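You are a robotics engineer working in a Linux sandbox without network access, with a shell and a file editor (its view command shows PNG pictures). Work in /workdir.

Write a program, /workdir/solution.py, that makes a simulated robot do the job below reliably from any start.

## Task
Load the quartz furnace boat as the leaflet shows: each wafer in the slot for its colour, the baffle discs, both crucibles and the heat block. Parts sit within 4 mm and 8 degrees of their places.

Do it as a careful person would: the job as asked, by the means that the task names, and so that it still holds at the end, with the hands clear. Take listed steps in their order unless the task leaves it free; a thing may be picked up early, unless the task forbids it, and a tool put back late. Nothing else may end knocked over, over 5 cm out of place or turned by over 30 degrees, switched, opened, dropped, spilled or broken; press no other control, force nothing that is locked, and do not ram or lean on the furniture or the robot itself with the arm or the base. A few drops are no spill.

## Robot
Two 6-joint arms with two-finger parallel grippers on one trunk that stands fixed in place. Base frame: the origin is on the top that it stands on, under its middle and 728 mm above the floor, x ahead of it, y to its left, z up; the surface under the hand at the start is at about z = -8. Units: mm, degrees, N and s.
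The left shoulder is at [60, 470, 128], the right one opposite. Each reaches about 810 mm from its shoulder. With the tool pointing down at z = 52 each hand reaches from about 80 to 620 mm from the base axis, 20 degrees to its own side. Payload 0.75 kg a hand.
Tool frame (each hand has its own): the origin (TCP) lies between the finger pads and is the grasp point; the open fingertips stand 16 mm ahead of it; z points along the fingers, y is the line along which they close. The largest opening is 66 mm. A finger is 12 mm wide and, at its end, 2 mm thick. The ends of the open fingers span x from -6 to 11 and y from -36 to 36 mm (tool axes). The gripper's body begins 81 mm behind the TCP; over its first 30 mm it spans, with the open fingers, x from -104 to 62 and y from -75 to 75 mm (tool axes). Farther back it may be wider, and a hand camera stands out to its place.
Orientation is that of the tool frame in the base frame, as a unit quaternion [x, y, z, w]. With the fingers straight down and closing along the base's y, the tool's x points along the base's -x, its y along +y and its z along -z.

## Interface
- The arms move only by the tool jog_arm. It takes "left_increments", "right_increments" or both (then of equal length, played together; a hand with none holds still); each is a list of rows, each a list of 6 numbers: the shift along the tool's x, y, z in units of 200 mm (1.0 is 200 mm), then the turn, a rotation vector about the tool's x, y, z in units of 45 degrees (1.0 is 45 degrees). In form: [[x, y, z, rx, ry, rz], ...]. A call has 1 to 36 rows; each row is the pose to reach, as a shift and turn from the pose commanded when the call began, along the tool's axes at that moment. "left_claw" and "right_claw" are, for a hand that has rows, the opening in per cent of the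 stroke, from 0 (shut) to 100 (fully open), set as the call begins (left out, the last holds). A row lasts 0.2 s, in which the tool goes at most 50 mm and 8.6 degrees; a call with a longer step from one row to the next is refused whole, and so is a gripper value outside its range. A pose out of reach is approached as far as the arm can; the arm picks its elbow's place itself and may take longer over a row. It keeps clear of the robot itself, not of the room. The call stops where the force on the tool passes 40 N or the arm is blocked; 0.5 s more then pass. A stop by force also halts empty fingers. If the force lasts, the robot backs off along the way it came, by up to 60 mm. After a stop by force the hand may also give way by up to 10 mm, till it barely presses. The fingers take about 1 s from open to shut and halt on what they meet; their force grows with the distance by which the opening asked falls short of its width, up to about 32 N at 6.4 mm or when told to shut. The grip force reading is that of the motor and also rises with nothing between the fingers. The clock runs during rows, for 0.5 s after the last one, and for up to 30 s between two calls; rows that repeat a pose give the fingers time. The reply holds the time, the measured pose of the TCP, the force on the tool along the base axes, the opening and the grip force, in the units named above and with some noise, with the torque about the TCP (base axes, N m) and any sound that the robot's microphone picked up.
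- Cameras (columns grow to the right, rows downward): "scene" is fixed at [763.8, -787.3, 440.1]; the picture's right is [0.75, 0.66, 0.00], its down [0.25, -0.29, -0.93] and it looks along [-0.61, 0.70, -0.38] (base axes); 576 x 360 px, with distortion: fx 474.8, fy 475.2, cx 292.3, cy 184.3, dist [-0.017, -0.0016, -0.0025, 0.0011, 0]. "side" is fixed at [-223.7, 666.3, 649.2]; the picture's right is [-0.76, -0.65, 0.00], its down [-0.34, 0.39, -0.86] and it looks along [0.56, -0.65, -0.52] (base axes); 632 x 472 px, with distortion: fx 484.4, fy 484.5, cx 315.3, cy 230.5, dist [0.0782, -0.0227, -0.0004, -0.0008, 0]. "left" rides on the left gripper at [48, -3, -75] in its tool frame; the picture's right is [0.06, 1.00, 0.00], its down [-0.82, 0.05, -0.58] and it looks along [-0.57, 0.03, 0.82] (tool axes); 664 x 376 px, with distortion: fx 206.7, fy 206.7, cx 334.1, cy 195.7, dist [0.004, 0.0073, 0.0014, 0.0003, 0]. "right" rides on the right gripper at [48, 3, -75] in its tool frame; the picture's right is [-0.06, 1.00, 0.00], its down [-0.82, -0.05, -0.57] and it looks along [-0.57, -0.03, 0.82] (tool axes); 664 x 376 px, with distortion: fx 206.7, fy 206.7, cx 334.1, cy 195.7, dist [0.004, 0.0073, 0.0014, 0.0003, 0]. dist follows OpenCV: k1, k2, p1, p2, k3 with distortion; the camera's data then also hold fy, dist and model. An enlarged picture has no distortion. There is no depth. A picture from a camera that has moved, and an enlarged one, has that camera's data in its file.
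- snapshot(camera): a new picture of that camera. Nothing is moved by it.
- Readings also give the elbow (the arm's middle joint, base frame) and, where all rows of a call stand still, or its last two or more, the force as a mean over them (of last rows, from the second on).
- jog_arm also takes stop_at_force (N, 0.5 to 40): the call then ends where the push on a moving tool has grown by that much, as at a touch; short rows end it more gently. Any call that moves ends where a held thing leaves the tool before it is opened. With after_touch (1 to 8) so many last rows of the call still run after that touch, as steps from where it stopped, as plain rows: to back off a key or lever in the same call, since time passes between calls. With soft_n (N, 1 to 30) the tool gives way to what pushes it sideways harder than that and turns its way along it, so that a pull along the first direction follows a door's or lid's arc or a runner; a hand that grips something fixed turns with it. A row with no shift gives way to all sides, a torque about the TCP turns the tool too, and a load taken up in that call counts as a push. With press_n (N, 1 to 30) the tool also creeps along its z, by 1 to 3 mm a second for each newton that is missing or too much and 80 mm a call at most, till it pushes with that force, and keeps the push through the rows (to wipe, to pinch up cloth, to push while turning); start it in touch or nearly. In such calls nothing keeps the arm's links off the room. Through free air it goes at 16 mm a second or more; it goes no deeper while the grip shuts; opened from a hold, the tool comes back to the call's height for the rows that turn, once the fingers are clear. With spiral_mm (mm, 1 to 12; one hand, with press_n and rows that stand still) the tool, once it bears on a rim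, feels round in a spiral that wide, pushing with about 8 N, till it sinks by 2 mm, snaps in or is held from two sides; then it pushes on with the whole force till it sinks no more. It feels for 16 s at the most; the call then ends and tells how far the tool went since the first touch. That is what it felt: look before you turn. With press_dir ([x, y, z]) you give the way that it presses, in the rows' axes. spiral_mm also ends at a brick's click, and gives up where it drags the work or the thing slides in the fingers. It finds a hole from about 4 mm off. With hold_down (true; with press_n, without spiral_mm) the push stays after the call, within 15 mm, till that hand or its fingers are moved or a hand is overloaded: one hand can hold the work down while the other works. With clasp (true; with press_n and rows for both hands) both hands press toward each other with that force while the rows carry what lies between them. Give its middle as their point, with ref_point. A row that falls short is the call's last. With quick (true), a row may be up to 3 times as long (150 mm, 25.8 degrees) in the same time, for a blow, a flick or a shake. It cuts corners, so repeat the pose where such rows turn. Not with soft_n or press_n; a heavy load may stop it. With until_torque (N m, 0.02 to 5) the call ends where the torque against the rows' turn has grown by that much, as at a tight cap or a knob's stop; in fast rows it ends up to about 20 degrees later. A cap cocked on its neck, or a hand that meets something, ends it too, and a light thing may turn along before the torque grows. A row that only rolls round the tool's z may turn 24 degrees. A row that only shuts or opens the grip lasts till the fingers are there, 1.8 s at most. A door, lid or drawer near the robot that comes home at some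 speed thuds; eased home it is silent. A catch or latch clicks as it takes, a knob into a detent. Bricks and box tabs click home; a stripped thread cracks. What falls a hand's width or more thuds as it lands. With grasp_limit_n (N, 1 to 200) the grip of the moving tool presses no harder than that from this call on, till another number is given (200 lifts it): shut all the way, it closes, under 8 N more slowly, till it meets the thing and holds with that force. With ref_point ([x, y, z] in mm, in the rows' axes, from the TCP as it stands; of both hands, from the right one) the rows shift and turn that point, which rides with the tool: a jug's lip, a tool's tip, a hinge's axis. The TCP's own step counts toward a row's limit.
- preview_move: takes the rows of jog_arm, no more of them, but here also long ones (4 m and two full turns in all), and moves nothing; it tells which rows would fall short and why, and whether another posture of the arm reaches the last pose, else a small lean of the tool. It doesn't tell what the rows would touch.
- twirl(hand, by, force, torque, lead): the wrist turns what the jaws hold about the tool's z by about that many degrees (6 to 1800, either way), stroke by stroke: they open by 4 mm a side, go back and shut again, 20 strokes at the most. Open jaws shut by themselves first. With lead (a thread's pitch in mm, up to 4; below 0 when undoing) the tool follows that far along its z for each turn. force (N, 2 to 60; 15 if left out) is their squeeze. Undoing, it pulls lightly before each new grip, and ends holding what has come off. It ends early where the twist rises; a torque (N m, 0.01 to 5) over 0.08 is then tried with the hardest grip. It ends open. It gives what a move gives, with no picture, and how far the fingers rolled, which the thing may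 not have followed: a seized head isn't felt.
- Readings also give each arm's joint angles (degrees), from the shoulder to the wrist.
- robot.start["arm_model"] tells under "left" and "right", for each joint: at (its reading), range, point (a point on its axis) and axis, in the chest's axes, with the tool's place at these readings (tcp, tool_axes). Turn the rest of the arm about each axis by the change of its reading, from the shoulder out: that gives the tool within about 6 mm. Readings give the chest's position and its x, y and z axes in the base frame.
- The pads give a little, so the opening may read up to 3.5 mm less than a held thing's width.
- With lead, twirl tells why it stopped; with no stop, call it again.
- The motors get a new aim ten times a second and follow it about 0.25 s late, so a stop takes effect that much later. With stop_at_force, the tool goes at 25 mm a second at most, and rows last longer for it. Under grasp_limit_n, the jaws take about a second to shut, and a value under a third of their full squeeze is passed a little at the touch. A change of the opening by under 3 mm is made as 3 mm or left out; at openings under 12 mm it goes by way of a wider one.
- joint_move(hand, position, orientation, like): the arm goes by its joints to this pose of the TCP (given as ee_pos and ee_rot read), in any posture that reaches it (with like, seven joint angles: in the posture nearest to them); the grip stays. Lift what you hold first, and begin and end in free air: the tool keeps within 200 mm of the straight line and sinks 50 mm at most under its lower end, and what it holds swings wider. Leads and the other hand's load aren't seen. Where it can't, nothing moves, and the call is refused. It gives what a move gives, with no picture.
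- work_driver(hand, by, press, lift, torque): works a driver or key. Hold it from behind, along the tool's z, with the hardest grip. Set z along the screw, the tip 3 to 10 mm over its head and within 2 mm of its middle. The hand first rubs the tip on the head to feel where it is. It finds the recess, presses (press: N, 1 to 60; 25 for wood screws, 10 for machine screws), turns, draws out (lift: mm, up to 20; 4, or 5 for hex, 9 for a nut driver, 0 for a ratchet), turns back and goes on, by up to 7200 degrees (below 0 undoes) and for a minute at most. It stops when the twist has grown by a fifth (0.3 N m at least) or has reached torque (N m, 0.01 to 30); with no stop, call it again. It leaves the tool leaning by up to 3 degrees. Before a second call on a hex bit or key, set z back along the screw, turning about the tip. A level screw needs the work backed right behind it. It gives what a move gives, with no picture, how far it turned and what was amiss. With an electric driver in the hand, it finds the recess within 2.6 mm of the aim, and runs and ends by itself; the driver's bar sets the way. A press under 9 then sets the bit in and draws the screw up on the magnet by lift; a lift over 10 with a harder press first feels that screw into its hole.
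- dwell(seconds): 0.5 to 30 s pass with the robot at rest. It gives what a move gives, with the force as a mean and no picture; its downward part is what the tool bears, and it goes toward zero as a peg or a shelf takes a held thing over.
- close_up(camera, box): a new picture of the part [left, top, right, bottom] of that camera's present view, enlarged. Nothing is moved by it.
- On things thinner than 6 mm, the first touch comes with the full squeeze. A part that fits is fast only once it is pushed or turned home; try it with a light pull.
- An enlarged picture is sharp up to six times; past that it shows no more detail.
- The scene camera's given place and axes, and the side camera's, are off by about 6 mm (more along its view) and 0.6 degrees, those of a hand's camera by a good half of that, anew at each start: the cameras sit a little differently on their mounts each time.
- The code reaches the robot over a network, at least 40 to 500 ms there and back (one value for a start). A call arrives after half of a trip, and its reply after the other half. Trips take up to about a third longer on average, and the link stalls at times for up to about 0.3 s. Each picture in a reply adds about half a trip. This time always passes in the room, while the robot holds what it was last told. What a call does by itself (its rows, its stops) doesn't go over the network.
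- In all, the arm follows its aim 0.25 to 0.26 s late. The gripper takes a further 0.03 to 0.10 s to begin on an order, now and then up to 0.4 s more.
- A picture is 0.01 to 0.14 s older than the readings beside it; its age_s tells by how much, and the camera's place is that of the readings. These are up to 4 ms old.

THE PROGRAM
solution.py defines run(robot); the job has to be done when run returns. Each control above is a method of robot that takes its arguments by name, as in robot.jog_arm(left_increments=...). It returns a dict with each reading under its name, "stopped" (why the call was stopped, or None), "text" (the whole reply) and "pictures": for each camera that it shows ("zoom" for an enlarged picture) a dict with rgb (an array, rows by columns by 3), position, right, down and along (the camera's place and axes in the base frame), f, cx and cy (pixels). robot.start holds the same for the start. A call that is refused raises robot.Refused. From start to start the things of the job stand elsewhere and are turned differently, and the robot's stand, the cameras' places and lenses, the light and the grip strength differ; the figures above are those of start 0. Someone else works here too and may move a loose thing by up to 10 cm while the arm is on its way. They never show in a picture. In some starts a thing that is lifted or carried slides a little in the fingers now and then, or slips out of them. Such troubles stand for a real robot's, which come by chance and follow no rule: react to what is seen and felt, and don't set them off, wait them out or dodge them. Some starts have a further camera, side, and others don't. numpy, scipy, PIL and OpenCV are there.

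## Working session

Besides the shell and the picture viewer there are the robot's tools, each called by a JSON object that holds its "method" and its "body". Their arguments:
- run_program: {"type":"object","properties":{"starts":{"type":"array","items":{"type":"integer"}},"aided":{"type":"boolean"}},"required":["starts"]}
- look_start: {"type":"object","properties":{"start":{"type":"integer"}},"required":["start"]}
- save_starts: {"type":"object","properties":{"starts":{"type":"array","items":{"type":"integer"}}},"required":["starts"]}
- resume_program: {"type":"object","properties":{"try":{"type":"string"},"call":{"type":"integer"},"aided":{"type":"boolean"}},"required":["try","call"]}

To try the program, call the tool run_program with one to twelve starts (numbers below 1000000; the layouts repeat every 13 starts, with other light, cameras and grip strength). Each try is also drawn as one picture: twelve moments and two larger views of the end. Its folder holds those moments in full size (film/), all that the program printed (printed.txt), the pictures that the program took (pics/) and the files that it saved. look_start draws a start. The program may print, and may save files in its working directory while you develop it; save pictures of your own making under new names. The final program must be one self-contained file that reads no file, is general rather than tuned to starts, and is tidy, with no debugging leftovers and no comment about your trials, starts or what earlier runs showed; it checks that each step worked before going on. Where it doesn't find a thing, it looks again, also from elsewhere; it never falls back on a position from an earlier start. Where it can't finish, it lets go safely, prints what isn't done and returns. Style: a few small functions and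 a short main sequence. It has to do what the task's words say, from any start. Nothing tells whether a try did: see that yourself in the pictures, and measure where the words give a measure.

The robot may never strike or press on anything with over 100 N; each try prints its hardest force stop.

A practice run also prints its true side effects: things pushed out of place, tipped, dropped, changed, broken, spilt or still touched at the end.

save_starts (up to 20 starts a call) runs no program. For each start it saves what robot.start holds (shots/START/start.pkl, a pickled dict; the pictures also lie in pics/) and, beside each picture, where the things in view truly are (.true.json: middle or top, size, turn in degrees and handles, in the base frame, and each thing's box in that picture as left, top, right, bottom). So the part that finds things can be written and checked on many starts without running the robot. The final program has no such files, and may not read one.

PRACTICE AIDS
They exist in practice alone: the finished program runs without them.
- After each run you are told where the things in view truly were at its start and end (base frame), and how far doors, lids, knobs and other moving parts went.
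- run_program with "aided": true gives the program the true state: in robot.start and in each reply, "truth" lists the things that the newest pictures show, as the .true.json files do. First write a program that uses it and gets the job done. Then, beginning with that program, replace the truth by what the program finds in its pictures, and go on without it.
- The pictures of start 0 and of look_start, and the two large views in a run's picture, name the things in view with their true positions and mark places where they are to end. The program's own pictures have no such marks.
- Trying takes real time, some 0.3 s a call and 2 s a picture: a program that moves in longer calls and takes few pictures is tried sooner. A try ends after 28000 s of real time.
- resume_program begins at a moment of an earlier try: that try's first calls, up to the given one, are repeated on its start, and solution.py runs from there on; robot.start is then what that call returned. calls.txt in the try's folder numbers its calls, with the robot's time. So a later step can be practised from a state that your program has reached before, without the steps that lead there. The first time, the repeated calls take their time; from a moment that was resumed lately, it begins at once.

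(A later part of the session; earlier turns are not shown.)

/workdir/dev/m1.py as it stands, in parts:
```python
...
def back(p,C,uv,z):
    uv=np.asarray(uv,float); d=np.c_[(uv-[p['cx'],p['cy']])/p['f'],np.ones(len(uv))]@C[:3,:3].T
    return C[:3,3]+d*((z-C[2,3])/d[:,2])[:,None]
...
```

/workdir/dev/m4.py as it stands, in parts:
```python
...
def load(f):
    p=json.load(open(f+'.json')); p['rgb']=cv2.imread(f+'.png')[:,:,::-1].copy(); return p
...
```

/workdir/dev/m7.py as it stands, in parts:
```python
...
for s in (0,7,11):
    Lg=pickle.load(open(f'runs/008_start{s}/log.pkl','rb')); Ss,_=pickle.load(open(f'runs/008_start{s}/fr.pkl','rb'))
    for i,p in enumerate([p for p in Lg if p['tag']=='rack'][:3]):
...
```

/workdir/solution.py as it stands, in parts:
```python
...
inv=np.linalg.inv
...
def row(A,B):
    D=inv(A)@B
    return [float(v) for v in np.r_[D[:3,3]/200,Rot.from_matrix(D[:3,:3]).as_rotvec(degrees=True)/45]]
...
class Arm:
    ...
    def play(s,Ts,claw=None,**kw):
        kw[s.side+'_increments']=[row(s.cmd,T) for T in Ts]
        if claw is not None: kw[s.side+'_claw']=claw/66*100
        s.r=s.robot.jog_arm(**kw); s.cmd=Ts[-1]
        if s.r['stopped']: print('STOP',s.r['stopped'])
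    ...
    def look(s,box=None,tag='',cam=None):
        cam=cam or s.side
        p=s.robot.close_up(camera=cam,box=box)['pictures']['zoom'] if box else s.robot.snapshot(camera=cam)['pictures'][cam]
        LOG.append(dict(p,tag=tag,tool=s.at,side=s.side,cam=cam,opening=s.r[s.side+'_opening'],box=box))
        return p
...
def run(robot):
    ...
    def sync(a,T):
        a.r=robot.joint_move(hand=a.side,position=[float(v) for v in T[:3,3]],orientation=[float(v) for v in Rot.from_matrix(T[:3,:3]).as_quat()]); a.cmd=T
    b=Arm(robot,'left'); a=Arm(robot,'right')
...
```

View /workdir/dev/a.png

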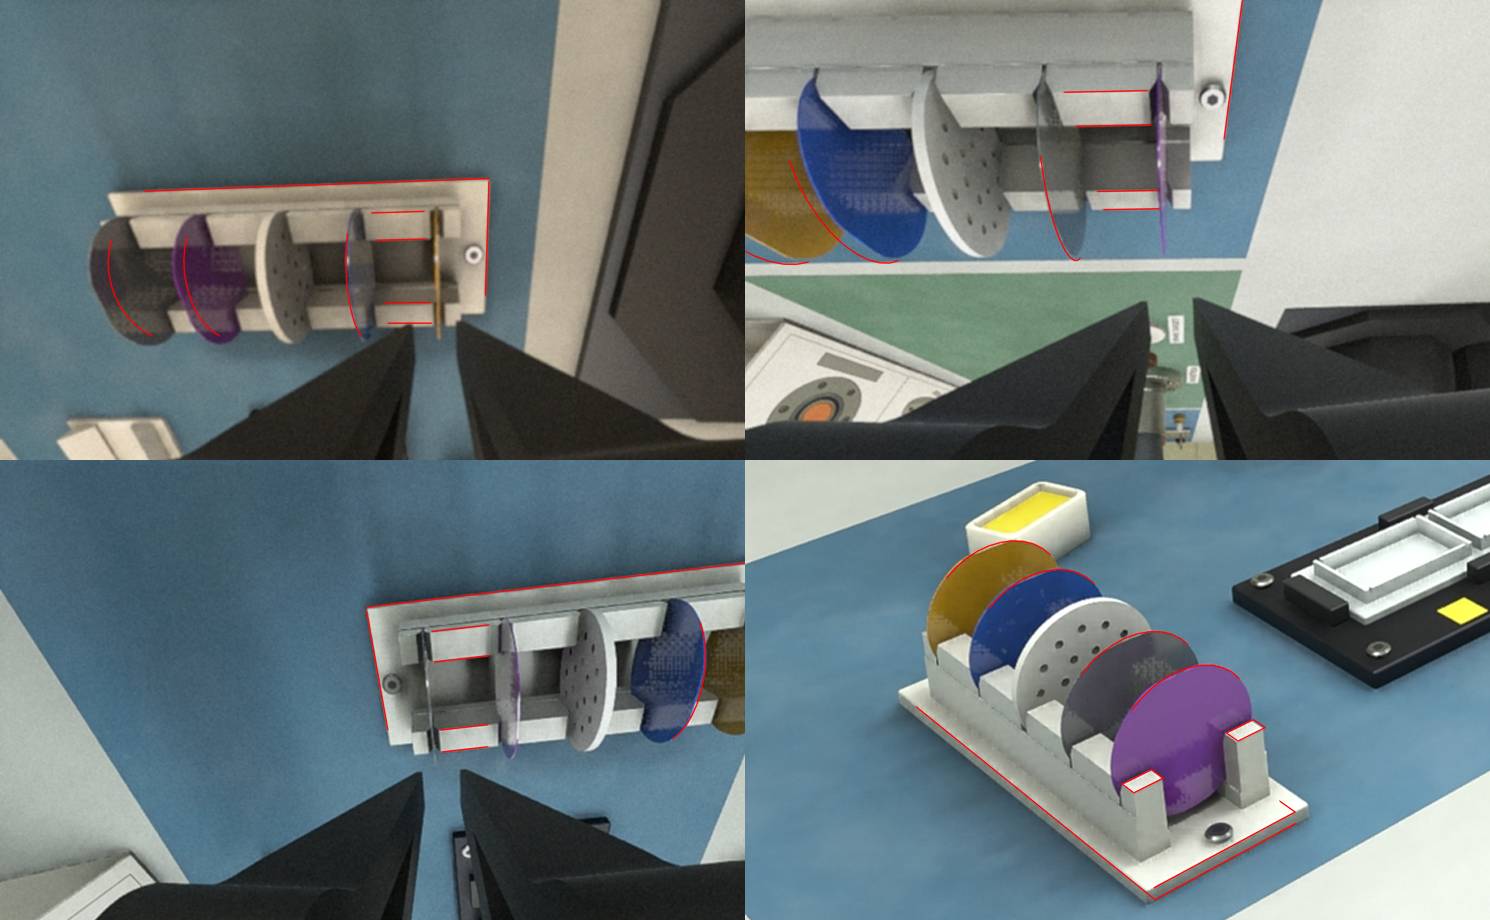

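```bash
cd /workdir
mkdir -p src; cat > src/a_geom.py <<'E'
"""Load the quartz furnace boat in the leaflet's order.

All poses are 4 x 4 matrices in mm. Unless said otherwise they are in the boat's frame: the origin on
the bench under the boat's middle, x across the boat away from the robot, y along it to the left, z up.
A hand's pose is that of the point between its fingertips. The arms' readings are only roughly true,
so each hand finds its pose by matching the edges of the boat and racks in its camera's picture.
"""
import itertools
from dataclasses import dataclass

import cv2
import numpy as np
from numpy.linalg import inv, norm
from scipy.optimize import least_squares, linear_sum_assignment
from scipy.spatial.transform import Rotation

# ---------------------------------------------------------------- the work

SLOT_Y = -136.0 + 22.0 * np.arange(10)
POCKET_Y = (110.0, 166.0)
CRADLE_Y = -176.0
MARKS = np.array([(-42.0, y, 8.2) for y in (*SLOT_Y, *POCKET_Y)])
RACKS = ((-15.0, -305.0), (-15.0, 305.0))
RACK_X = (-60.0, -30.0, 0.0, 30.0, 60.0)
DISC_R, RACK_SEAT_Z, BOAT_SEAT_Z = 25.4, 35.3, 41.3
BOAT_TOP, RACK_TOP = 38.0, 33.0
RACK_BASE = (82.0, 30.0, 4.0)

# ---------------------------------------------------------------- the robot

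SHOULDER = {"left": np.array([60.0, 470.0, 128.0]), "right": np.array([60.0, -470.0, 128.0])}
ELBOW, FOREARM, WRIST = np.array([59.55, 0.0, 300.0]), 300.0, 199.75
STROKE = 66.0
DOWN = np.diag([-1.0, 1.0, -1.0])


class Trouble(Exception):
    """A step did not work."""


def turn(axes, degrees):
    return Rotation.from_euler(axes, degrees, degrees=True).as_matrix()


def pose(position=(0, 0, 0), rotation=np.eye(3)):
    matrix = np.eye(4)
    matrix[:3, :3], matrix[:3, 3] = rotation, position
    return matrix


def nudge(step):
    """The pose for a shift (mm) and a rotation vector (degrees)."""
    return pose(step[:3], cv2.Rodrigues(np.radians(step[3:]))[0])


def step_between(a, b):
    """The shift and rotation vector that lead from pose a to pose b, along a's axes."""
    change = inv(a) @ b
    return np.r_[change[:3, 3], Rotation.from_matrix(change[:3, :3]).as_rotvec(degrees=True)]


def moved(matrix, points):
    return np.asarray(points, float) @ matrix[:3, :3].T + matrix[:3, 3]


def raised(matrix, height):
    return pose((0, 0, height)) @ matrix


def hand_pose(position, yaw=0.0, tilt=0.0):
    """Fingers down, closing across the heading yaw, and pointing toward it by tilt."""
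    return pose(position, turn("ZY", [yaw, -tilt]) @ DOWN)


FINGERTIP = pose((2.0, 0.0, 15.0))


def tool_from_joints(side, q):
    """The TCP's pose in the base frame."""
    upper = turn("ZY", q[:2])
    fore = upper @ turn("y", q[2])
    tool = fore @ turn("ZYZ", q[3:])
    return pose(SHOULDER[side] + upper @ ELBOW + fore[:, 2] * FOREARM + tool[:, 2] * WRIST, tool)


def joints_from_tool(side, tool):
    wrist = tool[:3, 3] - tool[:3, 2] * WRIST - SHOULDER[side]
    upper, crook = norm(ELBOW), np.arctan2(ELBOW[0], ELBOW[2])
    bend = np.arccos(np.clip((wrist @ wrist - upper ** 2 - FOREARM ** 2) / (2 * upper * FOREARM), -1, 0.995))
    lean = np.arctan2(norm(wrist[:2]), wrist[2]) - np.arctan2(FOREARM * np.sin(bend), upper + FOREARM * np.cos(bend))
    q = np.degrees([np.arctan2(wrist[1], wrist[0]), lean - crook, bend + crook])
    rest = turn("ZY", [q[0], q[1] + q[2]]).T @ tool[:3, :3]
    return np.r_[q, np.degrees([np.arctan2(rest[1, 2], rest[0, 2]), np.arccos(np.clip(rest[2, 2], -1, 1)),
                                np.arctan2(rest[2, 1], -rest[2, 0])])]


E
cat > src/b_vision.py <<'E'
# ---------------------------------------------------------------- edges to be seen
# An edge point is a row of: place (3), direction (3), sign (1 where it is brighter on its left as seen
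# from above, -1 where darker, 0 if unknown), and a side (3) from which the edge is no outline.

def line_edge(a, b, sign, not_from=(0, 0, 0), spacing=3.5):
    a, b = np.array(a, float), np.array(b, float)
    count = max(2, int(norm(b - a) / spacing))
    places = a + np.outer((np.arange(count) + 0.8) / (count + 0.6), b - a)
    return np.c_[places, np.tile([*(b - a) / norm(b - a), sign, *not_from], (count, 1))]


def face_edges(x0, x1, y0, y1, z, sign, outline=False, spacing=3.5):
    corners = [(x0, y0, z), (x1, y0, z), (x1, y1, z), (x0, y1, z), (x0, y0, z)]
    outward = np.array([(0, -1, 0), (1, 0, 0), (0, 1, 0), (-1, 0, 0)]) * outline
    return np.vstack([line_edge(a, b, sign, out, spacing) for a, b, out in zip(corners, corners[1:], outward)])


def slab_edges(x0, x1, y0, y1, z0, z1, sign):
    return np.vstack([face_edges(x0, x1, y0, y1, z0, sign, spacing=5),
                      face_edges(x0, x1, y0, y1, z1, sign, outline=True, spacing=5)])


def tooth_edges(slots, wide, top):
    """The tops of two rows of teeth along y; the slots numbered in wide are cut for thick discs."""
    gaps = [3.6 if i in wide else 2.5 for i in range(len(slots))]
    starts = [slots[0] - 7 - gaps[0], *np.add(slots, gaps)]
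    ends = [*np.subtract(slots, gaps), slots[-1] + 7 + gaps[-1]]
    return np.vstack([face_edges(x, x + 10.2, a, b, top, 1) for a, b in zip(starts, ends) for x in (-23.7, 13.5)])


def moved_edges(matrix, edges):
    rotation = matrix[:3, :3].T
    return np.c_[moved(matrix, edges[:, :3]), edges[:, 3:6] @ rotation, edges[:, 6], edges[:, 7:] @ rotation]


def fixed_edges():
    parts = [face_edges(x - 7.1, x + 7.1, y - 6.65, y + 6.65, z, 1) for x, y, z in MARKS]
    parts += [slab_edges(-51.8, 39.6, -214.1, 214.1, 0.3, 7.7, -1), slab_edges(-23.6, 23.6, -197.7, 197.7, 8.1, 13, 1),
              tooth_edges(SLOT_Y, (0, 9), BOAT_TOP)]
    length, width, height = RACK_BASE
    for x, y in RACKS:
        parts += [slab_edges(x - length, x + length, y - width, y + width, 0.3, height, 1),
                  moved_edges(pose((x, y, 0), turn("z", 90)), tooth_edges(RACK_X, (2,), RACK_TOP))]
    return np.vstack(parts)


def fixed_boxes():
    """The fixed solids, each as its lowest and highest corner."""
    boxes = [(-51.8, -214.1, 0, 39.6, 214.1, 7.7), (-23.6, -197.7, 8, 23.6, 197.7, 13),
             (-23.7, -146.6, 13, -13.5, 72.6, BOAT_TOP), (13.5, -146.6, 13, 23.7, 72.6, BOAT_TOP),
             (-17, 84, 13, 17, 192, 19), (-25, -197, 13, 25, -155, 27), (96, -212, 0, 156, -172, 20)]
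    boxes += [(x, y - 11, 8, x + 6, y + 11, 16) for x in (-30.5, 24.5) for y in (-176, 138)]
    boxes += [(-16, y, 8, 16, y + 7, 16) for y in (-205.5, 198.5)]
    length, width, height = RACK_BASE
    for x, y in RACKS:
        boxes += [(x - length, y - width, 0, x + length, y + width, height)]
        boxes += [(x - 69.5, y + side, height, x + 69.5, y + side + 10.2, RACK_TOP) for side in (-23.7, 13.5)]
    return np.array(boxes, float).reshape(-1, 2, 3)


EDGES, BOXES = fixed_edges(), fixed_boxes()


def rim_edges(disc, thickness, eye):
    """The outline of a disc, whose axis is its y, as seen from eye."""
    angle = np.radians(np.arange(0, 360, 8))
    outward = np.c_[np.cos(angle), 0 * angle, np.sin(angle)]
    eye = moved(inv(disc), eye)
    places = outward * DISC_R
    places[:, 1] = np.sign(eye[1]) * np.sign(DISC_R - outward @ eye) * thickness / 2
    return moved_edges(disc, np.c_[places, np.cross(outward, (0, 1, 0)), np.zeros((len(angle), 4))])


def finger_outline(opening, side):
    """A finger's outline as its hand's camera sees it, in the hand's frame."""
    corners = np.array([(10.85, 15.05, -30), (5, 1.5, 0), (5, -0.07, 0), (-5, -0.13, 0), (-19.6, 3.98, -40)])
    return (corners + (0, opening / 2, 0)) * (1, side, 1)


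def finger_edges(opening):
    return np.vstack([line_edge(a, b, -side, spacing=1.0) for side in (-1, 1)
                      for a, b in itertools.pairwise(finger_outline(opening, side))])


def in_sight(points, eye, boxes, discs):
    """Which points have none of the boxes and discs between them and the eye."""
    rays = eye - points
    rays = rays / norm(rays, axis=1, keepdims=True) + 1e-9
    spans = (boxes + [[0.15], [-0.15]] - points[:, None, None]) / rays[:, None, None]
    free = (spans.max(2).min(2) < np.maximum(spans.min(2).max(2), 0)).all(1)
    for disc in discs:
        local, along = moved(inv(disc), points), rays @ disc[:3, :3]
        for face in (-1.0, 1.0):
            distance = (face - local[:, 1]) / along[:, 1]
            reach = norm((local + along * distance[:, None])[:, ::2], axis=1)
            on_rim = (abs(local[:, 1]) < 2) & (abs(norm(local[:, ::2], axis=1) - DISC_R) < 0.01)
            free &= on_rim | (distance < 0) | (reach > DISC_R + 1)
    return free


# ---------------------------------------------------------------- matching edges in a picture

@dataclass
class View:
    """An undistorted picture, its lens and its camera's pose."""
    rgb: np.ndarray
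    focal: float
    centre: np.ndarray
    camera: np.ndarray

    @property
    def eye(self):
        return self.camera[:3, 3]

    def pixels(self, points, camera=None):
        local = moved(inv(self.camera if camera is None else camera), points)
        return local[..., :2] / np.maximum(local[..., 2:], 1.0) * self.focal + self.centre

    def on_level(self, pixels, z):
        """Where the pixels' rays meet the level z."""
        rays = np.c_[(np.atleast_2d(pixels) - self.centre) / self.focal, np.ones(np.size(pixels) // 2)]
        rays = rays @ self.camera[:3, :3].T
        return self.eye + rays * ((z - self.eye[2]) / np.minimum(rays[:, 2:], -0.05))

    def inside(self, pixels, margin=4):
        return ((pixels >= margin) & (pixels < np.array(self.rgb.shape[1::-1]) - margin - 1)).all(-1)

    def slopes(self, points):
        """How the points' pixels change with a nudge of the camera: points x 2 x 6."""
        return np.stack([(self.pixels(points, self.camera @ nudge(0.01 * step)) - self.pixels(points)) / 0.01
                         for step in np.eye(6)], -1)

    def normals(self, edges):
        along = self.pixels(edges[:, :3] + 0.1 * edges[:, 3:6]) - self.pixels(edges[:, :3])
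        return np.c_[along[:, 1], -along[:, 0]] / (norm(along, axis=1, keepdims=True) + 1e-9)


def sample(image, pixels):
    grid = np.float32(pixels).reshape(-1, pixels.shape[-2], 2)
    values = cv2.remap(image, grid, None, cv2.INTER_LINEAR, borderMode=cv2.BORDER_REPLICATE)
    return values.reshape(pixels.shape[:-1] + image.shape[2:])


def search_camera(view, edges, spread):
    """Move the view's camera to the best of many poses drawn from the covariance spread."""
    edges = edges[::max(1, len(edges) // 250)]
    random = np.random.default_rng(0)
    scale = np.linalg.cholesky(spread)
    pixels, normals = view.pixels(edges[:, :3]), view.normals(edges)
    slopes = view.slopes(edges[:, :3]) @ scale
    doubt = np.sqrt((slopes ** 2).sum((1, 2)).mean())
    widest = 2.5 * view.focal / np.median(norm(edges[:, :3] - view.eye, axis=1))
    best, width = np.zeros((1, 6)), 1.3
    while True:
        blur = np.clip(doubt * width / 3, 1.2, max(widest, 1.2))
        grey = cv2.GaussianBlur(view.rgb.mean(2), (0, 0), blur)
        gradient = np.dstack([cv2.Sobel(grey, -1, 1, 0), cv2.Sobel(grey, -1, 0, 1)]) * np.float32(blur / 100)
        tries = np.vstack([best, best[np.arange(3000) % len(best)] + width * random.normal(size=(3000, 6))])
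        contrast = np.tanh((sample(gradient, pixels + np.einsum("pij,tj->tpi", slopes, tries)) * normals).sum(2))
        score = np.where(edges[:, 6] == 0, abs(contrast), contrast * edges[:, 6]).mean(1) - 0.003 * (tries ** 2).sum(1)
        best, width = tries[np.argsort(-score)[:40]], width / 2
        if doubt * width < 1.5:
            view.camera = view.camera @ nudge(scale @ best[0])
            return


def edge_offsets(view, edges, reach):
    """For each edge point, the pixels along its normal to the picture's edge; nan where there is none."""
    offsets = np.arange(-reach - 1, reach + 1.1, 0.5)
    grid = view.pixels(edges[:, :3])[:, None] + view.normals(edges)[:, None] * offsets[:, None]
    colours = sample(cv2.GaussianBlur(view.rgb, (0, 0), 0.8), grid)
    change = colours[:, 2:] - colours[:, :-2]
    strength = norm(change, axis=2) * np.where(change.sum(2) * edges[:, 6:7] < 0, -1, 1)
    before, here, after = strength[:, :-2], strength[:, 1:-1], strength[:, 2:]
    peaks = np.where((here >= before) & (here > after) & (here > 5), here, 0) / (1 + (offsets[2:-2] / reach) ** 2)
    at = np.arange(len(edges)), peaks.argmax(1)
    fine = 0.25 * (before[at] - after[at]) / np.minimum(before[at] - 2 * here[at] + after[at], -1e-6)
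    return np.where(peaks[at] > 0, offsets[2:-2][at[1]] + fine, np.nan)


def adjust_camera(view, points, targets, normals, guess, spread, tolerance):
    """Move the camera so that the points meet their target pixels along the normals; give its covariance."""
    for _ in range(4):
        slopes = np.einsum("pi,pij->pj", normals, view.slopes(points))
        misses = ((targets - view.pixels(points)) * normals).sum(1)
        weighted = slopes.T * (0.7 / (1 + (misses / tolerance) ** 2))
        left = inv(weighted @ slopes + inv(spread))
        view.camera = view.camera @ nudge(left @ (weighted @ misses + inv(spread) @ step_between(view.camera, guess)))
    return left


def match_edges(view, edges_in, spread):
    """Correct the view's camera by the edges edges_in(view); give its covariance and the share that fit."""
    guess, left = view.camera, spread
    if len(edges_in(view)) < 40:
        return spread, 0.0
    search_camera(view, edges_in(view), spread)
    for reach in (6, 4, 3, 2):
        edges = edges_in(view)
        offsets = edge_offsets(view, edges, reach) if len(edges) else np.zeros(0)
        found = np.isfinite(offsets)
        if found.sum() < 25:
            return spread, 0.0
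        points, normals = edges[found, :3], view.normals(edges[found])
        targets = view.pixels(points) + normals * offsets[found, None]
        left = adjust_camera(view, points, targets, normals, guess, spread, reach / 4)
    return left, np.mean(abs(edge_offsets(view, edges, 3)) < 1.0)


def level_map(view, z, half=450):
    """The picture laid flat on the level z at 1 px per mm, and the x, y of its first row and column."""
    origin = view.eye[:2] - half
    x, y = np.mgrid[:2 * half, :2 * half]
    pixels = view.pixels(np.dstack([x + origin[0], y + origin[1], np.full(x.shape, z)]))
    return sample(view.rgb, pixels) * view.inside(pixels, 0)[..., None], origin


def find_marks(view):
    """The x, y of the twelve colour marks beside the boat, or None."""
    flat, origin = level_map(view, MARKS[0, 2])
    bright = cv2.GaussianBlur(flat.max(2), (0, 0), 1)
    dark, light = cv2.erode(bright, np.ones((19, 19))), cv2.dilate(bright, np.ones((7, 7)))
    spots = (bright > (dark + light) / 2) & (bright > 1.25 * dark + 8)
    _, _, stats, centres = cv2.connectedComponentsWithStats(np.uint8(spots), connectivity=4)
    square = (stats[:, 2:4].min(1) > 8) & (stats[:, 2:4].max(1) < 23) & (stats[:, 4] > 90)
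    centres = centres[square, ::-1] + origin
    length = MARKS[-1, 1] - MARKS[0, 1]
    for first, last in itertools.permutations(centres, 2):
        if abs(norm(last - first) / length - 1) < 0.15:
            expected = first + np.outer((MARKS[:, 1] - MARKS[0, 1]) / length, last - first)
            misses = norm(expected[:, None] - centres, axis=2)
            if misses.min(1).max() < 10:
                return centres[misses.argmin(1)]
    return None


E
cat > src/c_arm.py <<'E'
# ---------------------------------------------------------------- where things truly are

class Estimate:
    """A Kalman filter over the boat's place (x, y, z, yaw) and the errors in each arm's readings.

    An arm's errors are a nudge of the hand (6), an offset of each joint (6) and the sag of shoulder and elbow.
    """
    ERRORS = {"left": slice(4, 18), "right": slice(18, 32)}
    PLAY = np.array([0.12, 0.12, 0.12, 0.25, 0.25, 0.4])

    def __init__(self):
        arm = [2.5, 2.5, 2.5, 3.0, 3.0, 3.0] + [0.4] * 6 + [0.5, 0.5]
        self.state = np.zeros(32)
        self.covariance = np.diag(np.square([30.0, 30.0, 10.0, 5.0] + arm + arm))

    def boat(self, state=None):
        """The boat's frame in the base frame."""
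        state = self.state if state is None else state
        return pose(state[:3], turn("z", state[3]))

    def hand(self, side, q, state=None):
        """The hand's true pose when its joints read q."""
        errors = (self.state if state is None else state)[self.ERRORS[side]]
        upper, fore = np.sin(np.radians([q[1] + 11, q[1] + q[2]]))
        sag = np.r_[0, errors[12] * (upper + fore) / 2, errors[13] * fore, 0, 0, 0]
        return inv(self.boat(state)) @ tool_from_joints(side, q + errors[6:12] + sag) @ FINGERTIP @ nudge(errors[:6])

    def joints(self, side, hand):
        """The joint readings at which the hand has this pose."""
        tool = self.boat() @ hand
        for _ in range(2):
            q = joints_from_tool(side, tool @ inv(FINGERTIP))
            tool = tool_from_joints(side, q) @ FINGERTIP @ inv(self.hand(side, q)) @ hand
        return joints_from_tool(side, tool @ inv(FINGERTIP))

    def predict(self, side, q, mount):
        """The camera's pose, its slopes by the state, and its covariance."""
        camera = self.hand(side, q) @ mount
        slopes = np.array([step_between(camera, self.hand(side, q + step[32:], self.state + step[:32]) @ mount)
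                           for step in 0.01 * np.eye(38)]).T / 0.01
        slopes, play = slopes[:, :32], slopes[:, 32:] * self.PLAY
        noise = play @ play.T + np.diag([0.25] * 3 + [0.02] * 3)
        return camera, slopes, slopes @ self.covariance @ slopes.T + noise

    def update(self, prediction, seen, left):
        camera, slopes, spread = prediction
        gain = self.covariance @ slopes.T @ inv(spread)
        self.state = self.state + gain @ step_between(camera, seen)
        self.covariance = self.covariance - gain @ (spread - left) @ gain.T


# ---------------------------------------------------------------- an arm

WIDE, NEAR = [0, 0, 664, 376], [133, 0, 535, 228]


class Arm:
    def __init__(self, robot, side, estimate, parts):
        self.robot, self.side, self.estimate, self.parts = robot, side, estimate, parts
        self.take_reading(robot.start)
        self.commanded = self.q
        self.given_mount = inv(tool_from_joints(side, self.q)) @ camera_pose(robot.start["pictures"][side])
        self.mount = inv(FINGERTIP) @ self.given_mount
        self.correction = np.eye(4)
        self.held = None

    def take_reading(self, reply):
        rotation = Rotation.from_quat(reply[self.side + "_ee_rot"]).as_matrix()
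        self.q = joints_from_tool(self.side, pose(reply[self.side + "_ee_pos"], rotation))
        self.opening = reply[self.side + "_opening"]

    @property
    def hand(self):
        return self.estimate.hand(self.side, self.q) @ self.correction

    def jog(self, commands, opening=None):
        """Play joint commands, one row each."""
        start = tool_from_joints(self.side, self.commanded)
        rows = [step_between(start, tool_from_joints(self.side, q)) / np.repeat([200, 45], 3) for q in commands]
        order = {self.side + "_increments": np.array(rows).tolist()}
        if opening is not None:
            order[self.side + "_claw"] = float(np.clip(100 * opening / STROKE, 0, 100))
        reply = self.robot.jog_arm(**order)
        self.take_reading(reply)
        self.commanded = self.q if reply["stopped"] else commands[-1]
        if reply["stopped"]:
            raise Trouble(f"the {self.side} arm {reply['stopped']}")

    def follow(self, path):
        """Lead the hand through the poses, commanding each joint ahead by what its friction holds it back."""
        commands, last, lag = [], self.q, self.q - self.commanded
        for hand in path:
            q = self.estimate.joints(self.side, hand @ inv(self.correction))
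            low = np.array([-0.12, 0.15 + 0.01 * q[1], -0.1, -0.15, -0.2, -0.2])
            high = low + [0.24, 1.6, 0.9, 0.3, 0.4, 0.4]
            slack = np.maximum(np.maximum(low - lag, lag - high) - 0.05 * abs(q - last), 0)
            lag = np.clip(lag - 8 * (q - last), low - slack, high + slack)
            commands.append(q - lag)
            last = q
        commands.append(commands[-1])
        for first in range(0, len(commands), 36):
            self.jog(commands[first:first + 36])

    def angles(self, hand):
        """A pose's yaw, pitch and roll, the yaw counted within half a turn of the arm's own heading."""
        angles = Rotation.from_matrix(hand[:3, :3] @ DOWN).as_euler("ZYX", degrees=True)
        x, y, _ = hand[:3, 3] - moved(inv(self.estimate.boat()), SHOULDER[self.side])
        heading = np.degrees(np.arctan2(y, x))
        return np.r_[heading + (angles[0] - heading + 180) % 360 - 180, angles[1:]]

    def go(self, *goals, pace=25.0):
        """Move in straight, eased lines through the goals, at no more than pace mm a row."""
        path = []
        for a, b in itertools.pairwise((self.hand, *goals)):
            start, change = self.angles(a), self.angles(b) - self.angles(a)
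            count = int(1.5 * max(norm(b[:3, 3] - a[:3, 3]) / pace, norm(change) / 6)) + 1
            for share in np.arange(1, count + 1) / count:
                share = share * share * (3 - 2 * share)
                path.append(pose(a[:3, 3] + share * (b - a)[:3, 3], turn("ZYX", start + share * change) @ DOWN))
        self.follow(path)

    def is_at(self, goal, within):
        miss = step_between(self.hand, goal)
        return norm(miss / [2, 1, 3, 1.5, 3, 1.5]) < within

    def settle(self, goal, within=0.6):
        for _ in range(4):
            if self.is_at(goal, within):
                return
            self.go(goal, pace=6)

    def grip(self, opening):
        self.jog([self.commanded], opening)

    def view(self, box=NEAR):
        picture = self.robot.close_up(camera=self.side, box=box)["pictures"]["zoom"]
        self.q = joints_from_tool(self.side, camera_pose(picture) @ inv(self.given_mount))
        return View(np.float32(picture["rgb"]), picture["f"], np.array([picture["cx"], picture["cy"]]),
                    self.hand @ self.mount)

    def calibrate(self):
        """Find how the camera sits on the hand from the outline of the fingers, open and nearly shut."""
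        spread = np.diag([4.5 ** 2] * 3 + [0.35 ** 2] * 3)
        for opening in (STROKE, 14.0):
            self.grip(opening)
            view = self.view([190, 90, 478, 253])
            view.camera = self.mount
            spread, fit = match_edges(view, lambda v: (e := finger_edges(self.opening))[v.inside(v.pixels(e[:, :3]))], spread)
            if fit < 0.6:
                raise Trouble(f"the {self.side} camera does not show the fingers")
            self.mount, spread = view.camera, spread + np.diag([0.01] * 3 + [0.0] * 3)

    def unhidden(self, view, points):
        """Which points show in the view, past the fingers, the fixed solids and the parts."""
        cover = np.zeros(view.rgb.shape[:2], np.float32)
        for side in (-1, 1):
            outline = finger_outline(self.opening, side)
            outline = np.vstack([outline, outline[[0, -1]] * 2 - outline[[1, -2]]])
            cv2.fillConvexPoly(cover, cv2.convexHull(np.int32(view.pixels(outline, self.mount))), 1)
        pixels = view.pixels(points)
        shown = view.inside(pixels) & (sample(cv2.dilate(cover, np.ones((7, 7))), pixels) == 0)
        shown[shown] = in_sight(points[shown], view.eye, BOXES, [part.at for part in self.parts if part.at is not None])
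        return shown

    def edges_in(self, view):
        edges = np.vstack([EDGES] + [rim_edges(part.at, part.width, view.eye) for part in self.parts
                                     if part.at is not None and abs(moved(inv(part.at), view.eye)[1]) > 14])
        edges = edges[((view.eye - edges[:, :3]) * edges[:, 7:]).sum(1) <= 0]
        return edges[self.unhidden(view, edges[:, :3])]

    def locate(self, box=NEAR):
        """Take a picture and correct the hand's pose by it."""
        view = self.view(box)
        prediction = view.camera, _, spread = self.estimate.predict(self.side, self.q, self.mount)
        left, fit = match_edges(view, self.edges_in, spread)
        if fit < 0.45:
            raise Trouble(f"the {self.side} camera does not show the boat or a rack where expected")
        self.accept(prediction, view, left)
        return view

    def accept(self, prediction, view, left):
        self.estimate.update(prediction, view.camera, left)
        self.correction = inv(self.estimate.hand(self.side, self.q)) @ view.camera @ inv(self.mount)

    def find_boat(self, first):
        """Locate the hand by the row of colour marks, wherever it lies in the picture; None if it is not there."""
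        view = self.view(WIDE)
        marks = find_marks(view)
        if marks is None:
            return None
        pixels = view.pixels(np.c_[marks, MARKS[:, 2]])
        if first:
            x, y = marks[-1] - marks[0]
            yaw = np.degrees(np.arctan2(-x, y))
            self.estimate.state[[0, 1, 3]] = *(marks.mean(0) - (turn("z", yaw) @ MARKS.mean(0))[:2]), yaw
        prediction = view.camera, _, spread = self.estimate.predict(self.side, self.q, self.mount)
        spread = adjust_camera(view, np.repeat(MARKS, 2, 0), np.repeat(pixels, 2, 0),
                               np.tile(np.eye(2), (len(MARKS), 1)), view.camera, spread, 50)
        left, fit = match_edges(view, self.edges_in, spread)
        if fit < 0.45:
            return None
        self.accept(prediction, view, left)
        return view

    def aim(self, goal, within=0.7):
        """Bring the hand to the goal as its camera sees it."""
        for _ in range(4):
            self.settle(goal)
            view = self.locate()
            if self.is_at(goal, within):
                break
        return view


def camera_pose(picture):
    axes = np.c_[picture["right"], picture["down"], picture["along"]]
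    return pose(picture["position"], Rotation.from_matrix(axes).as_matrix())


E
cat > dev/hooks.py <<'E'

# ---- dev hooks
import pickle, copy, time, traceback
np.set_printoptions(precision=2, suppress=True, linewidth=200)
LOG = []; OUT = open('dev.txt', 'w'); NOW = [0, 0]
def say(*a): print('[%d %.0fs]' % tuple(NOW), *a, file=OUT, flush=True)
class Spy:
    def __init__(s, r): s.r = r; s.start = r.start; s.Refused = r.Refused; s.truth = r.start.get('truth')
    def __getattr__(s, n):
        def call(**k):
            rep = getattr(s.r, n)(**k); NOW[0] += 1; NOW[1] = rep.get('time_s', NOW[1]); s.last = rep
            s.truth = rep.get('truth', s.truth)
            odd = [l for l in rep['text'].split('\n') if n != 'close_up' and not l.startswith(('time_s', 'left', 'right', 'chest'))]
            if odd: say('REPLY', odd)
            return rep
        return call
_match = match_edges
def match_edges(view, edges_in, spread):
    guess = view.camera; t = time.process_time()
    left, fit = _match(view, edges_in, spread)
    arm = getattr(edges_in, '__self__', None)
    d = step_between(guess, view.camera)
    LOG.append(dict(kind='match', call=NOW[0], png=cv2.imencode('.png', np.uint8(view.rgb))[1], f=view.focal, c=view.centre, guess=guess, spread=spread, camera=view.camera, left=left, fit=fit, edges=np.float32(edges_in(view)),
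                    arm=arm and dict(side=arm.side, q=arm.q, mount=arm.mount, opening=arm.opening, white=getattr(arm, 'white', None), held=arm.held and dict(vars(arm.held)), parts=[dict(vars(p)) for p in arm.parts])))
    dh = step_between(guess @ inv(arm.mount), view.camera @ inv(arm.mount)) if arm else d
    say('match#%d' % (len(LOG) - 1), 'fit %.2f n %d' % (fit, len(LOG[-1]['edges'])), 'innov', dh, 'maha %.1f' % np.sqrt(d @ inv(spread) @ d), 'hand', (view.camera @ inv(arm.mount))[:3, 3] if arm else '', 'cpu %.1f' % (time.process_time() - t))
    return left, fit
def peek(robot, est, point, size=110, cams=('scene', 'side')):
    for cam in cams:
        p = robot.start['pictures'].get(cam)
        if p is None: continue
        l = moved(inv(camera_pose(p)) @ est.boat(), point); u = l[:2] / l[2] * p['f'] + [p['cx'], p['cy']]; r = size / 2 / l[2] * p['f']
        try: robot.close_up(camera=cam, box=[int(u[0] - r), int(u[1] - r), int(u[0] + r), int(u[1] + r)])
        except robot.Refused: pass
_run = run
def run(robot):
    try: _run(Spy(robot))
    except Exception: say(traceback.format_exc()); print(traceback.format_exc()[-600:])
    finally: pickle.dump(LOG, open('log.pkl', 'wb'))
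E
cat > dev/t1.py <<'E'
@dataclass(eq=False)
class Part:
    at: np.ndarray
    width: float
def run(robot):
    est = Estimate()
    parts = [Part(pose((x + d, y, RACK_SEAT_Z), turn('z', 90)), 3.0 if d == 0 else 1.0) for x, y in RACKS for d in RACK_X]
    L, R = Arm(robot, 'left', est, parts), Arm(robot, 'right', est, parts)
    L.go(hand_pose((300, 400, 200))); R.go(hand_pose((290, -150, 170)))
    R.calibrate(); R.find_boat(True); say('state', est.state)
    R.go(hand_pose((0, -100, 110), 45)); R.locate(); 
    R.go(hand_pose((-15, -250, 120), 90)); R.locate(WIDE); say('state', est.state)
    def err(tag, g): say(tag, step_between(g, R.hand), 'open', R.opening, 'lag', R.q - R.commanded)
    for i, j, tilt in ((3, 2, 0), (9, 5, 55), (2, 0, 0), (1, 3, 25)):
        p = parts[i]
        G = hand_pose(p.at[:3, 3], 90, tilt) @ pose((0, 0, -11)); H = G @ pose((0, 0, -22))
        A = G @ pose((0, 0, -50)); A[2, 3] = 120
        R.grip(14); R.go(A, H); err('hover', H); R.aim(H); err('aimed', H)
        R.go(G, pace=6); err('down', G); R.aim(G); err('aimed', G)
        R.grip(0); err('shut', G); p.at = None; R.locate(); peek(robot, est, G[:3, 3])
        R.go(raised(G, 32), pace=6); err('lifted', raised(G, 32)); R.locate(); err('seen', raised(G, 32))
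        B = hand_pose((0, SLOT_Y[j], BOAT_SEAT_Z + 11))
        R.go(A, raised(B, 68), raised(B, 25)); err('hover', raised(B, 25)); R.aim(raised(B, 25)); err('aimed', raised(B, 25))
        R.view([234, 70, 434, 200]); peek(robot, est, raised(B, 10)[:3, 3])
        R.go(raised(B, 1), pace=5); err('in', B); R.locate(); err('seen', B)
        R.grip(p.width + 7); err('open', B); R.locate()
        R.go(raised(B, 25), pace=6); err('up', raised(B, 25)); p.at = pose((0, SLOT_Y[j], BOAT_SEAT_Z)); R.locate()
        R.go(raised(B, 68))
    say('state', est.state)
E
cat > dev/build.sh <<'E'
#!/bin/bash
cd /workdir; cat src/*.py "$@" > solution.py; python3 -m py_compile solution.py
E
chmod +x dev/build.sh; dev/build.sh dev/t1.py dev/hooks.py
cat > dev/lib.py <<'E'
import glob,pickle,sys
exec(''.join(open(f).read() for f in sorted(glob.glob('/workdir/src/*.py'))))
np.set_printoptions(precision=2,suppress=True,linewidth=200)
def rundir(r): return sorted(glob.glob(f'/workdir/runs/*{r}'))[-1]
def loadlog(r): return pickle.load(open(rundir(r)+'/log.pkl','rb'))
def mkview(e,key='camera'): return View(np.float32(cv2.imdecode(e['png'],1)),e['f'],e['c'],e[key])
def overlay(v,edges,label=''):
    im=np.uint8(v.rgb[:,:,::-1]).copy()
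    if len(edges):
      off=edge_offsets(v,edges,3)
      for u,o in zip(v.pixels(edges[:,:3]),off): cv2.circle(im,tuple(int(x*16) for x in u),16,(0,255,0) if abs(o)<1 else (0,0,255),-1,cv2.LINE_AA,4)
    cv2.putText(im,label,(3,370),0,.55,(0,255,255),1); return im
def sheet(ims,cols,out='/workdir/dev/a.png',k=1):
    ims=[cv2.resize(i,None,fx=k,fy=k,interpolation=cv2.INTER_AREA) for i in ims]
    h=max(i.shape[0] for i in ims);w=max(i.shape[1] for i in ims)
    ims=[np.pad(i,((0,h-i.shape[0]),(0,w-i.shape[1]),(0,0))) for i in ims]
    while len(ims)%cols: ims.append(ims[0]*0)
    cv2.imwrite(out,np.vstack([np.hstack(ims[i:i+cols]) for i in range(0,len(ims),cols)]))
E
cat > dev/show.py <<'E'
exec(open('/workdir/dev/lib.py').read())
L=loadlog(sys.argv[1]); ids=list(map(int,sys.argv[2:]))
sheet([overlay(mkview(L[i]),np.float64(L[i]['edges']),'#%d %.2f'%(i,L[i]['fit'])) for i in ids],2 if len(ids)<5 else 3,k=1 if len(ids)<5 else .8)
E
cat > dev/off1.py <<'E'
exec(open('/workdir/dev/lib.py').read())
class Fake:
    def __init__(s,st,ps): s.start=pickle.load(open(f'shots/{st}/start.pkl','rb')); s.ps=ps
    def close_up(s,**k): return {'pictures':{'zoom':s.ps.pop(0)}}
for st in (0,7,11):
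    Lg=[p for p in pickle.load(open(f'runs/008_start{st}/log.pkl','rb')) if p['side']=='right']
    rb=Fake(st,[Lg[0],Lg[2],Lg[1]]+Lg[3:]); est=Estimate()
    from types import SimpleNamespace as NS
    parts=[NS(at=pose((x + d, y, RACK_SEAT_Z), turn('z', 90)), width=3.0 if d == 0 else 1.0) for x, y in RACKS for d in RACK_X]
    a=Arm(rb,'right',est,parts); a.grip=lambda o:setattr(a,'opening',rb.ps[0]['opening'])
    _m=match_edges; ims=[]
    def match_edges(v,e,s,_m=_m):
        g=v.camera; l,f=_m(v,e,s); print(round(f,2),step_between(g,v.camera)); ims.append(overlay(v,e(v))); return l,f
    a.calibrate(); a.opening=66; a.find_boat(True); print(est.state[:4],est.state[18:]); a.opening=10
    for i in range(4):
        try: a.locate()
        except Trouble as t: print(t)
    print(est.state[:4],est.state[18:]); match_edges=_m
sheet(ims[2:6],2)
E
python3 dev/off1.py
```

```text
1.0 [ 0.02 -6.12  1.27 -0.13 -0.16 -0.12]
1.0 [-0.27 -0.06 -0.01 -0.03  0.13  0.  ]
0.91 [ 0.49 -8.39 -5.9  -2.35 -0.13  0.02]
[ 307.6  -149.15   -4.41    1.45] [ 0.05  0.02 -0.28  1.45 -1.96  0.02  0.01 -0.05 -0.04 -0.04 -0.    0.   -0.05 -0.06]
0.82 [ 3.92  2.21 -5.07  3.67  0.35 -0.31]
0.75 [-1.39  1.51 -2.11  0.78  0.53 -0.01]
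0.78 [-4.46 -2.18 -0.08  0.08 -0.15 -0.44]
0.8 [-0.52  0.9  -0.55  0.34  0.14 -0.02]
[ 312.63 -151.93   -5.23    1.87] [ 2.39  0.15 -1.21  0.24  0.16 -0.22  0.01 -0.07 -0.14 -1.92 -0.41  0.01  0.36 -0.13]
1.0 [ 2.12 -1.73  5.13  0.03 -0.16  0.15]
0.95 [-0.08 -0.01 -0.   -0.02  0.02  0.  ]
0.92 [ 0.9  -6.23 -4.93 -1.81 -0.2  -0.03]
[ 300.69 -139.32    0.87   -3.8 ] [ 0.03  0.09  0.05  3.01 -1.78  0.02  0.01  0.03  0.03 -0.05  0.02  0.    0.03  0.04]
0.82 [ 0.79  4.67 -3.14  4.44  2.7   1.11]
0.77 [-0.11  0.78 -1.83  1.02  0.54  0.11]
0.81 [-3.97 -1.91  1.42  0.06  0.33 -0.76]
0.8 [ 0.57  2.04  0.84  0.    0.83 -0.33]
[ 304.77 -148.67   -3.14   -3.87] [ 2.18 -0.14 -0.07  0.23  0.1   0.08  0.04  0.16  0.14 -2.58  0.56  0.02  0.33  0.27]
1.0 [-1.22 -2.66 -3.27 -0.07 -0.3  -0.19]
1.0 [-0.14 -0.03 -0.01 -0.01  0.06  0.  ]
0.91 [ 2.23 11.48  6.6   2.8  -0.39 -0.25]
[330.59 -87.61  -8.41   3.45] [-0.05 -0.04 -0.53 -0.7   3.07 -0.03 -0.01 -0.07 -0.04  0.04  0.03 -0.   -0.08 -0.07]
0.87 [-7.21 -3.6   1.41 -4.49  0.91  1.99]
0.81 [-0.82 -0.84  0.28 -0.66  0.05  0.13]
0.75 [-0.24  0.3  -1.45 -0.38 -0.16  0.2 ]
0.78 [-0.26  2.32  0.9  -0.62  0.12  0.03]
[318.56 -87.74 -10.29   3.15] [ 0.55 -0.4  -2.48 -0.51 -0.27  0.41 -0.01 -0.02  0.23  2.11  0.69  0.01 -0.21  0.36]
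```

View /workdir/dev/a.png

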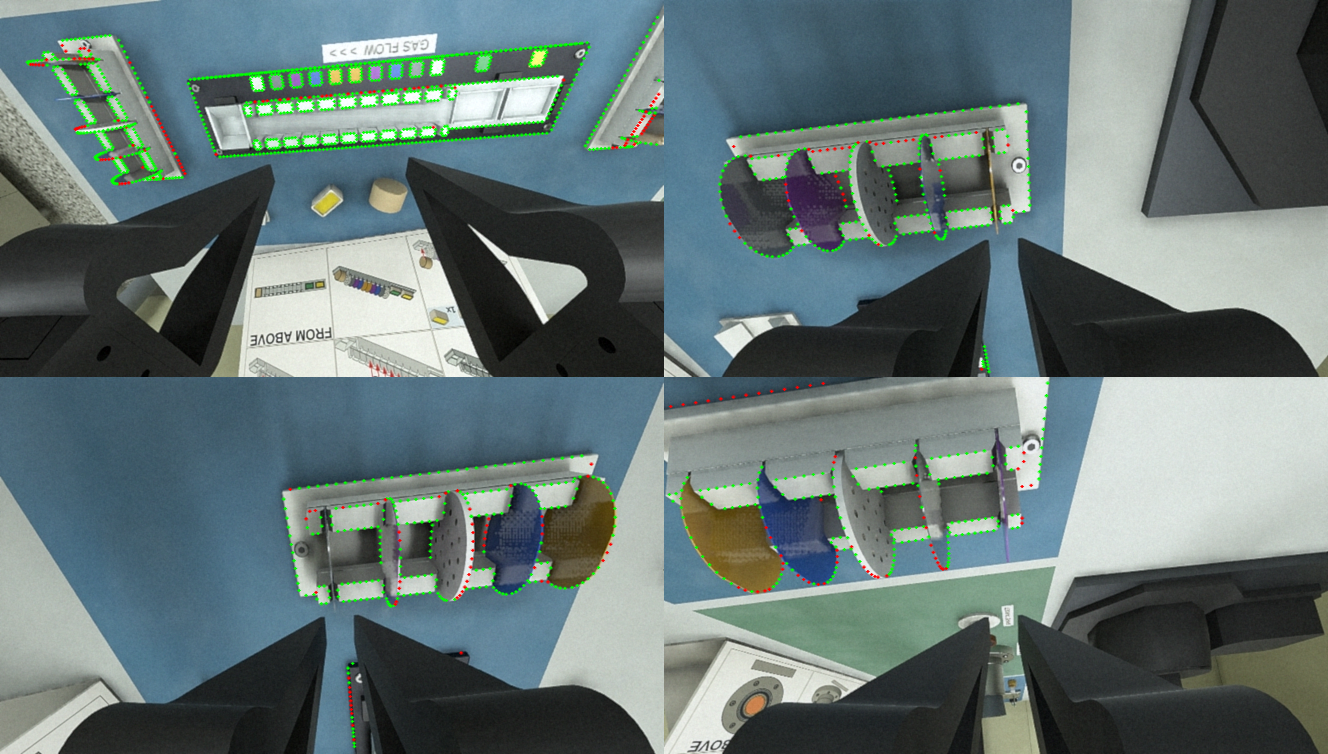

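```bash
cd /workdir; cat > dev/t2.py <<'E'
@dataclass(eq=False)
class Part:
    at: np.ndarray
    width: float
Estimate.PLAY=np.array([.4,.4,.4,1.5,1,1])
def run(robot):
    tr=[t for t in robot.start['truth'] if 'wafer' in t['name'] or 'baffle' in t['name']]
    A,B=[np.mean([t['centre'] for t in tr if t['centre'][1]*k>0],0) for k in(-1,1)]; d=B-A
    pickle.dump(pose((A+B)/2,turn('z',np.degrees(np.arctan2(-d[0],d[1]))))@pose([15,0,-35.3]),open('S.pkl','wb'))
    est = Estimate()
    parts = [Part(pose((x + d, y, RACK_SEAT_Z), turn('z', 90)), 3.0 if d == 0 else 1.0) for x, y in RACKS for d in RACK_X]
    L, R = Arm(robot, 'left', est, parts), Arm(robot, 'right', est, parts)
    L.go(hand_pose((300, 500, 200))); R.go(hand_pose((290, -150, 170)))
    R.calibrate(); R.find_boat(True); say('state', est.state)
    for x,y,z,yaw,tilt in [(0,-60,110,0,0),(0,-60,70,0,0),(0,-55,70,0,0),(0,-65,70,0,0),(5,-65,70,0,0),(-5,-65,70,0,0),(0,-60,70,5,0),(0,-60,70,-5,0),(0,-60,100,0,0),(0,-60,70,0,15),(0,-60,70,0,0),(0,-60,70,0,-15),(0,-60,70,0,0),
                           (0,-60,90,45,0),(0,-60,90,90,0),(0,-60,90,135,0),(0,-60,90,90,0),(0,-60,90,90,15),(0,-60,90,90,0),(0,-60,90,90,-15),(0,-60,90,90,0),(0,-60,90,0,0),(0,-60,90,-45,0),(0,-60,90,0,0),
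                           (15,-305,100,90,0),(15,-305,80,90,0),(-15,-325,80,90,25),(-45,-335,80,90,40),(0,-60,90,0,0),(0,110,90,90,0),(-15,260,85,90,35),(15,255,70,90,50),(45,255,70,90,55),(0,-60,90,0,0)]:
        G=hand_pose((x,y,z),yaw,tilt)
        R.go(G); say((x,y,z,yaw,tilt),step_between(G,R.hand))
        try: R.locate()
        except Trouble as e: say(e)
        LOG[-1]['tag']=(x,y,z,yaw,tilt)
E
dev/build.sh dev/t2.py dev/hooks.py
cat > dev/an2.py <<'E'
exec(open('/workdir/dev/lib.py').read())
rows={}
for r in sys.argv[1:]:
    S=pickle.load(open(rundir(r)+'/S.pkl','rb'))
    for i,e in enumerate(loadlog(r)):
        if 'tag' in e:
            a=e['arm']; dq=joints_from_tool('right',S@e['camera']@inv(a['mount'])@inv(FINGERTIP))-a['q']
            rows.setdefault(i,['%-24s'%(e['tag'],)]).append(' '.join('%5.1f'%v for v in dq)+' (%.1f)'%e['fit'])
for i,r in rows.items(): print(i,' |'.join(r))
E
```

```text
(no output)
```

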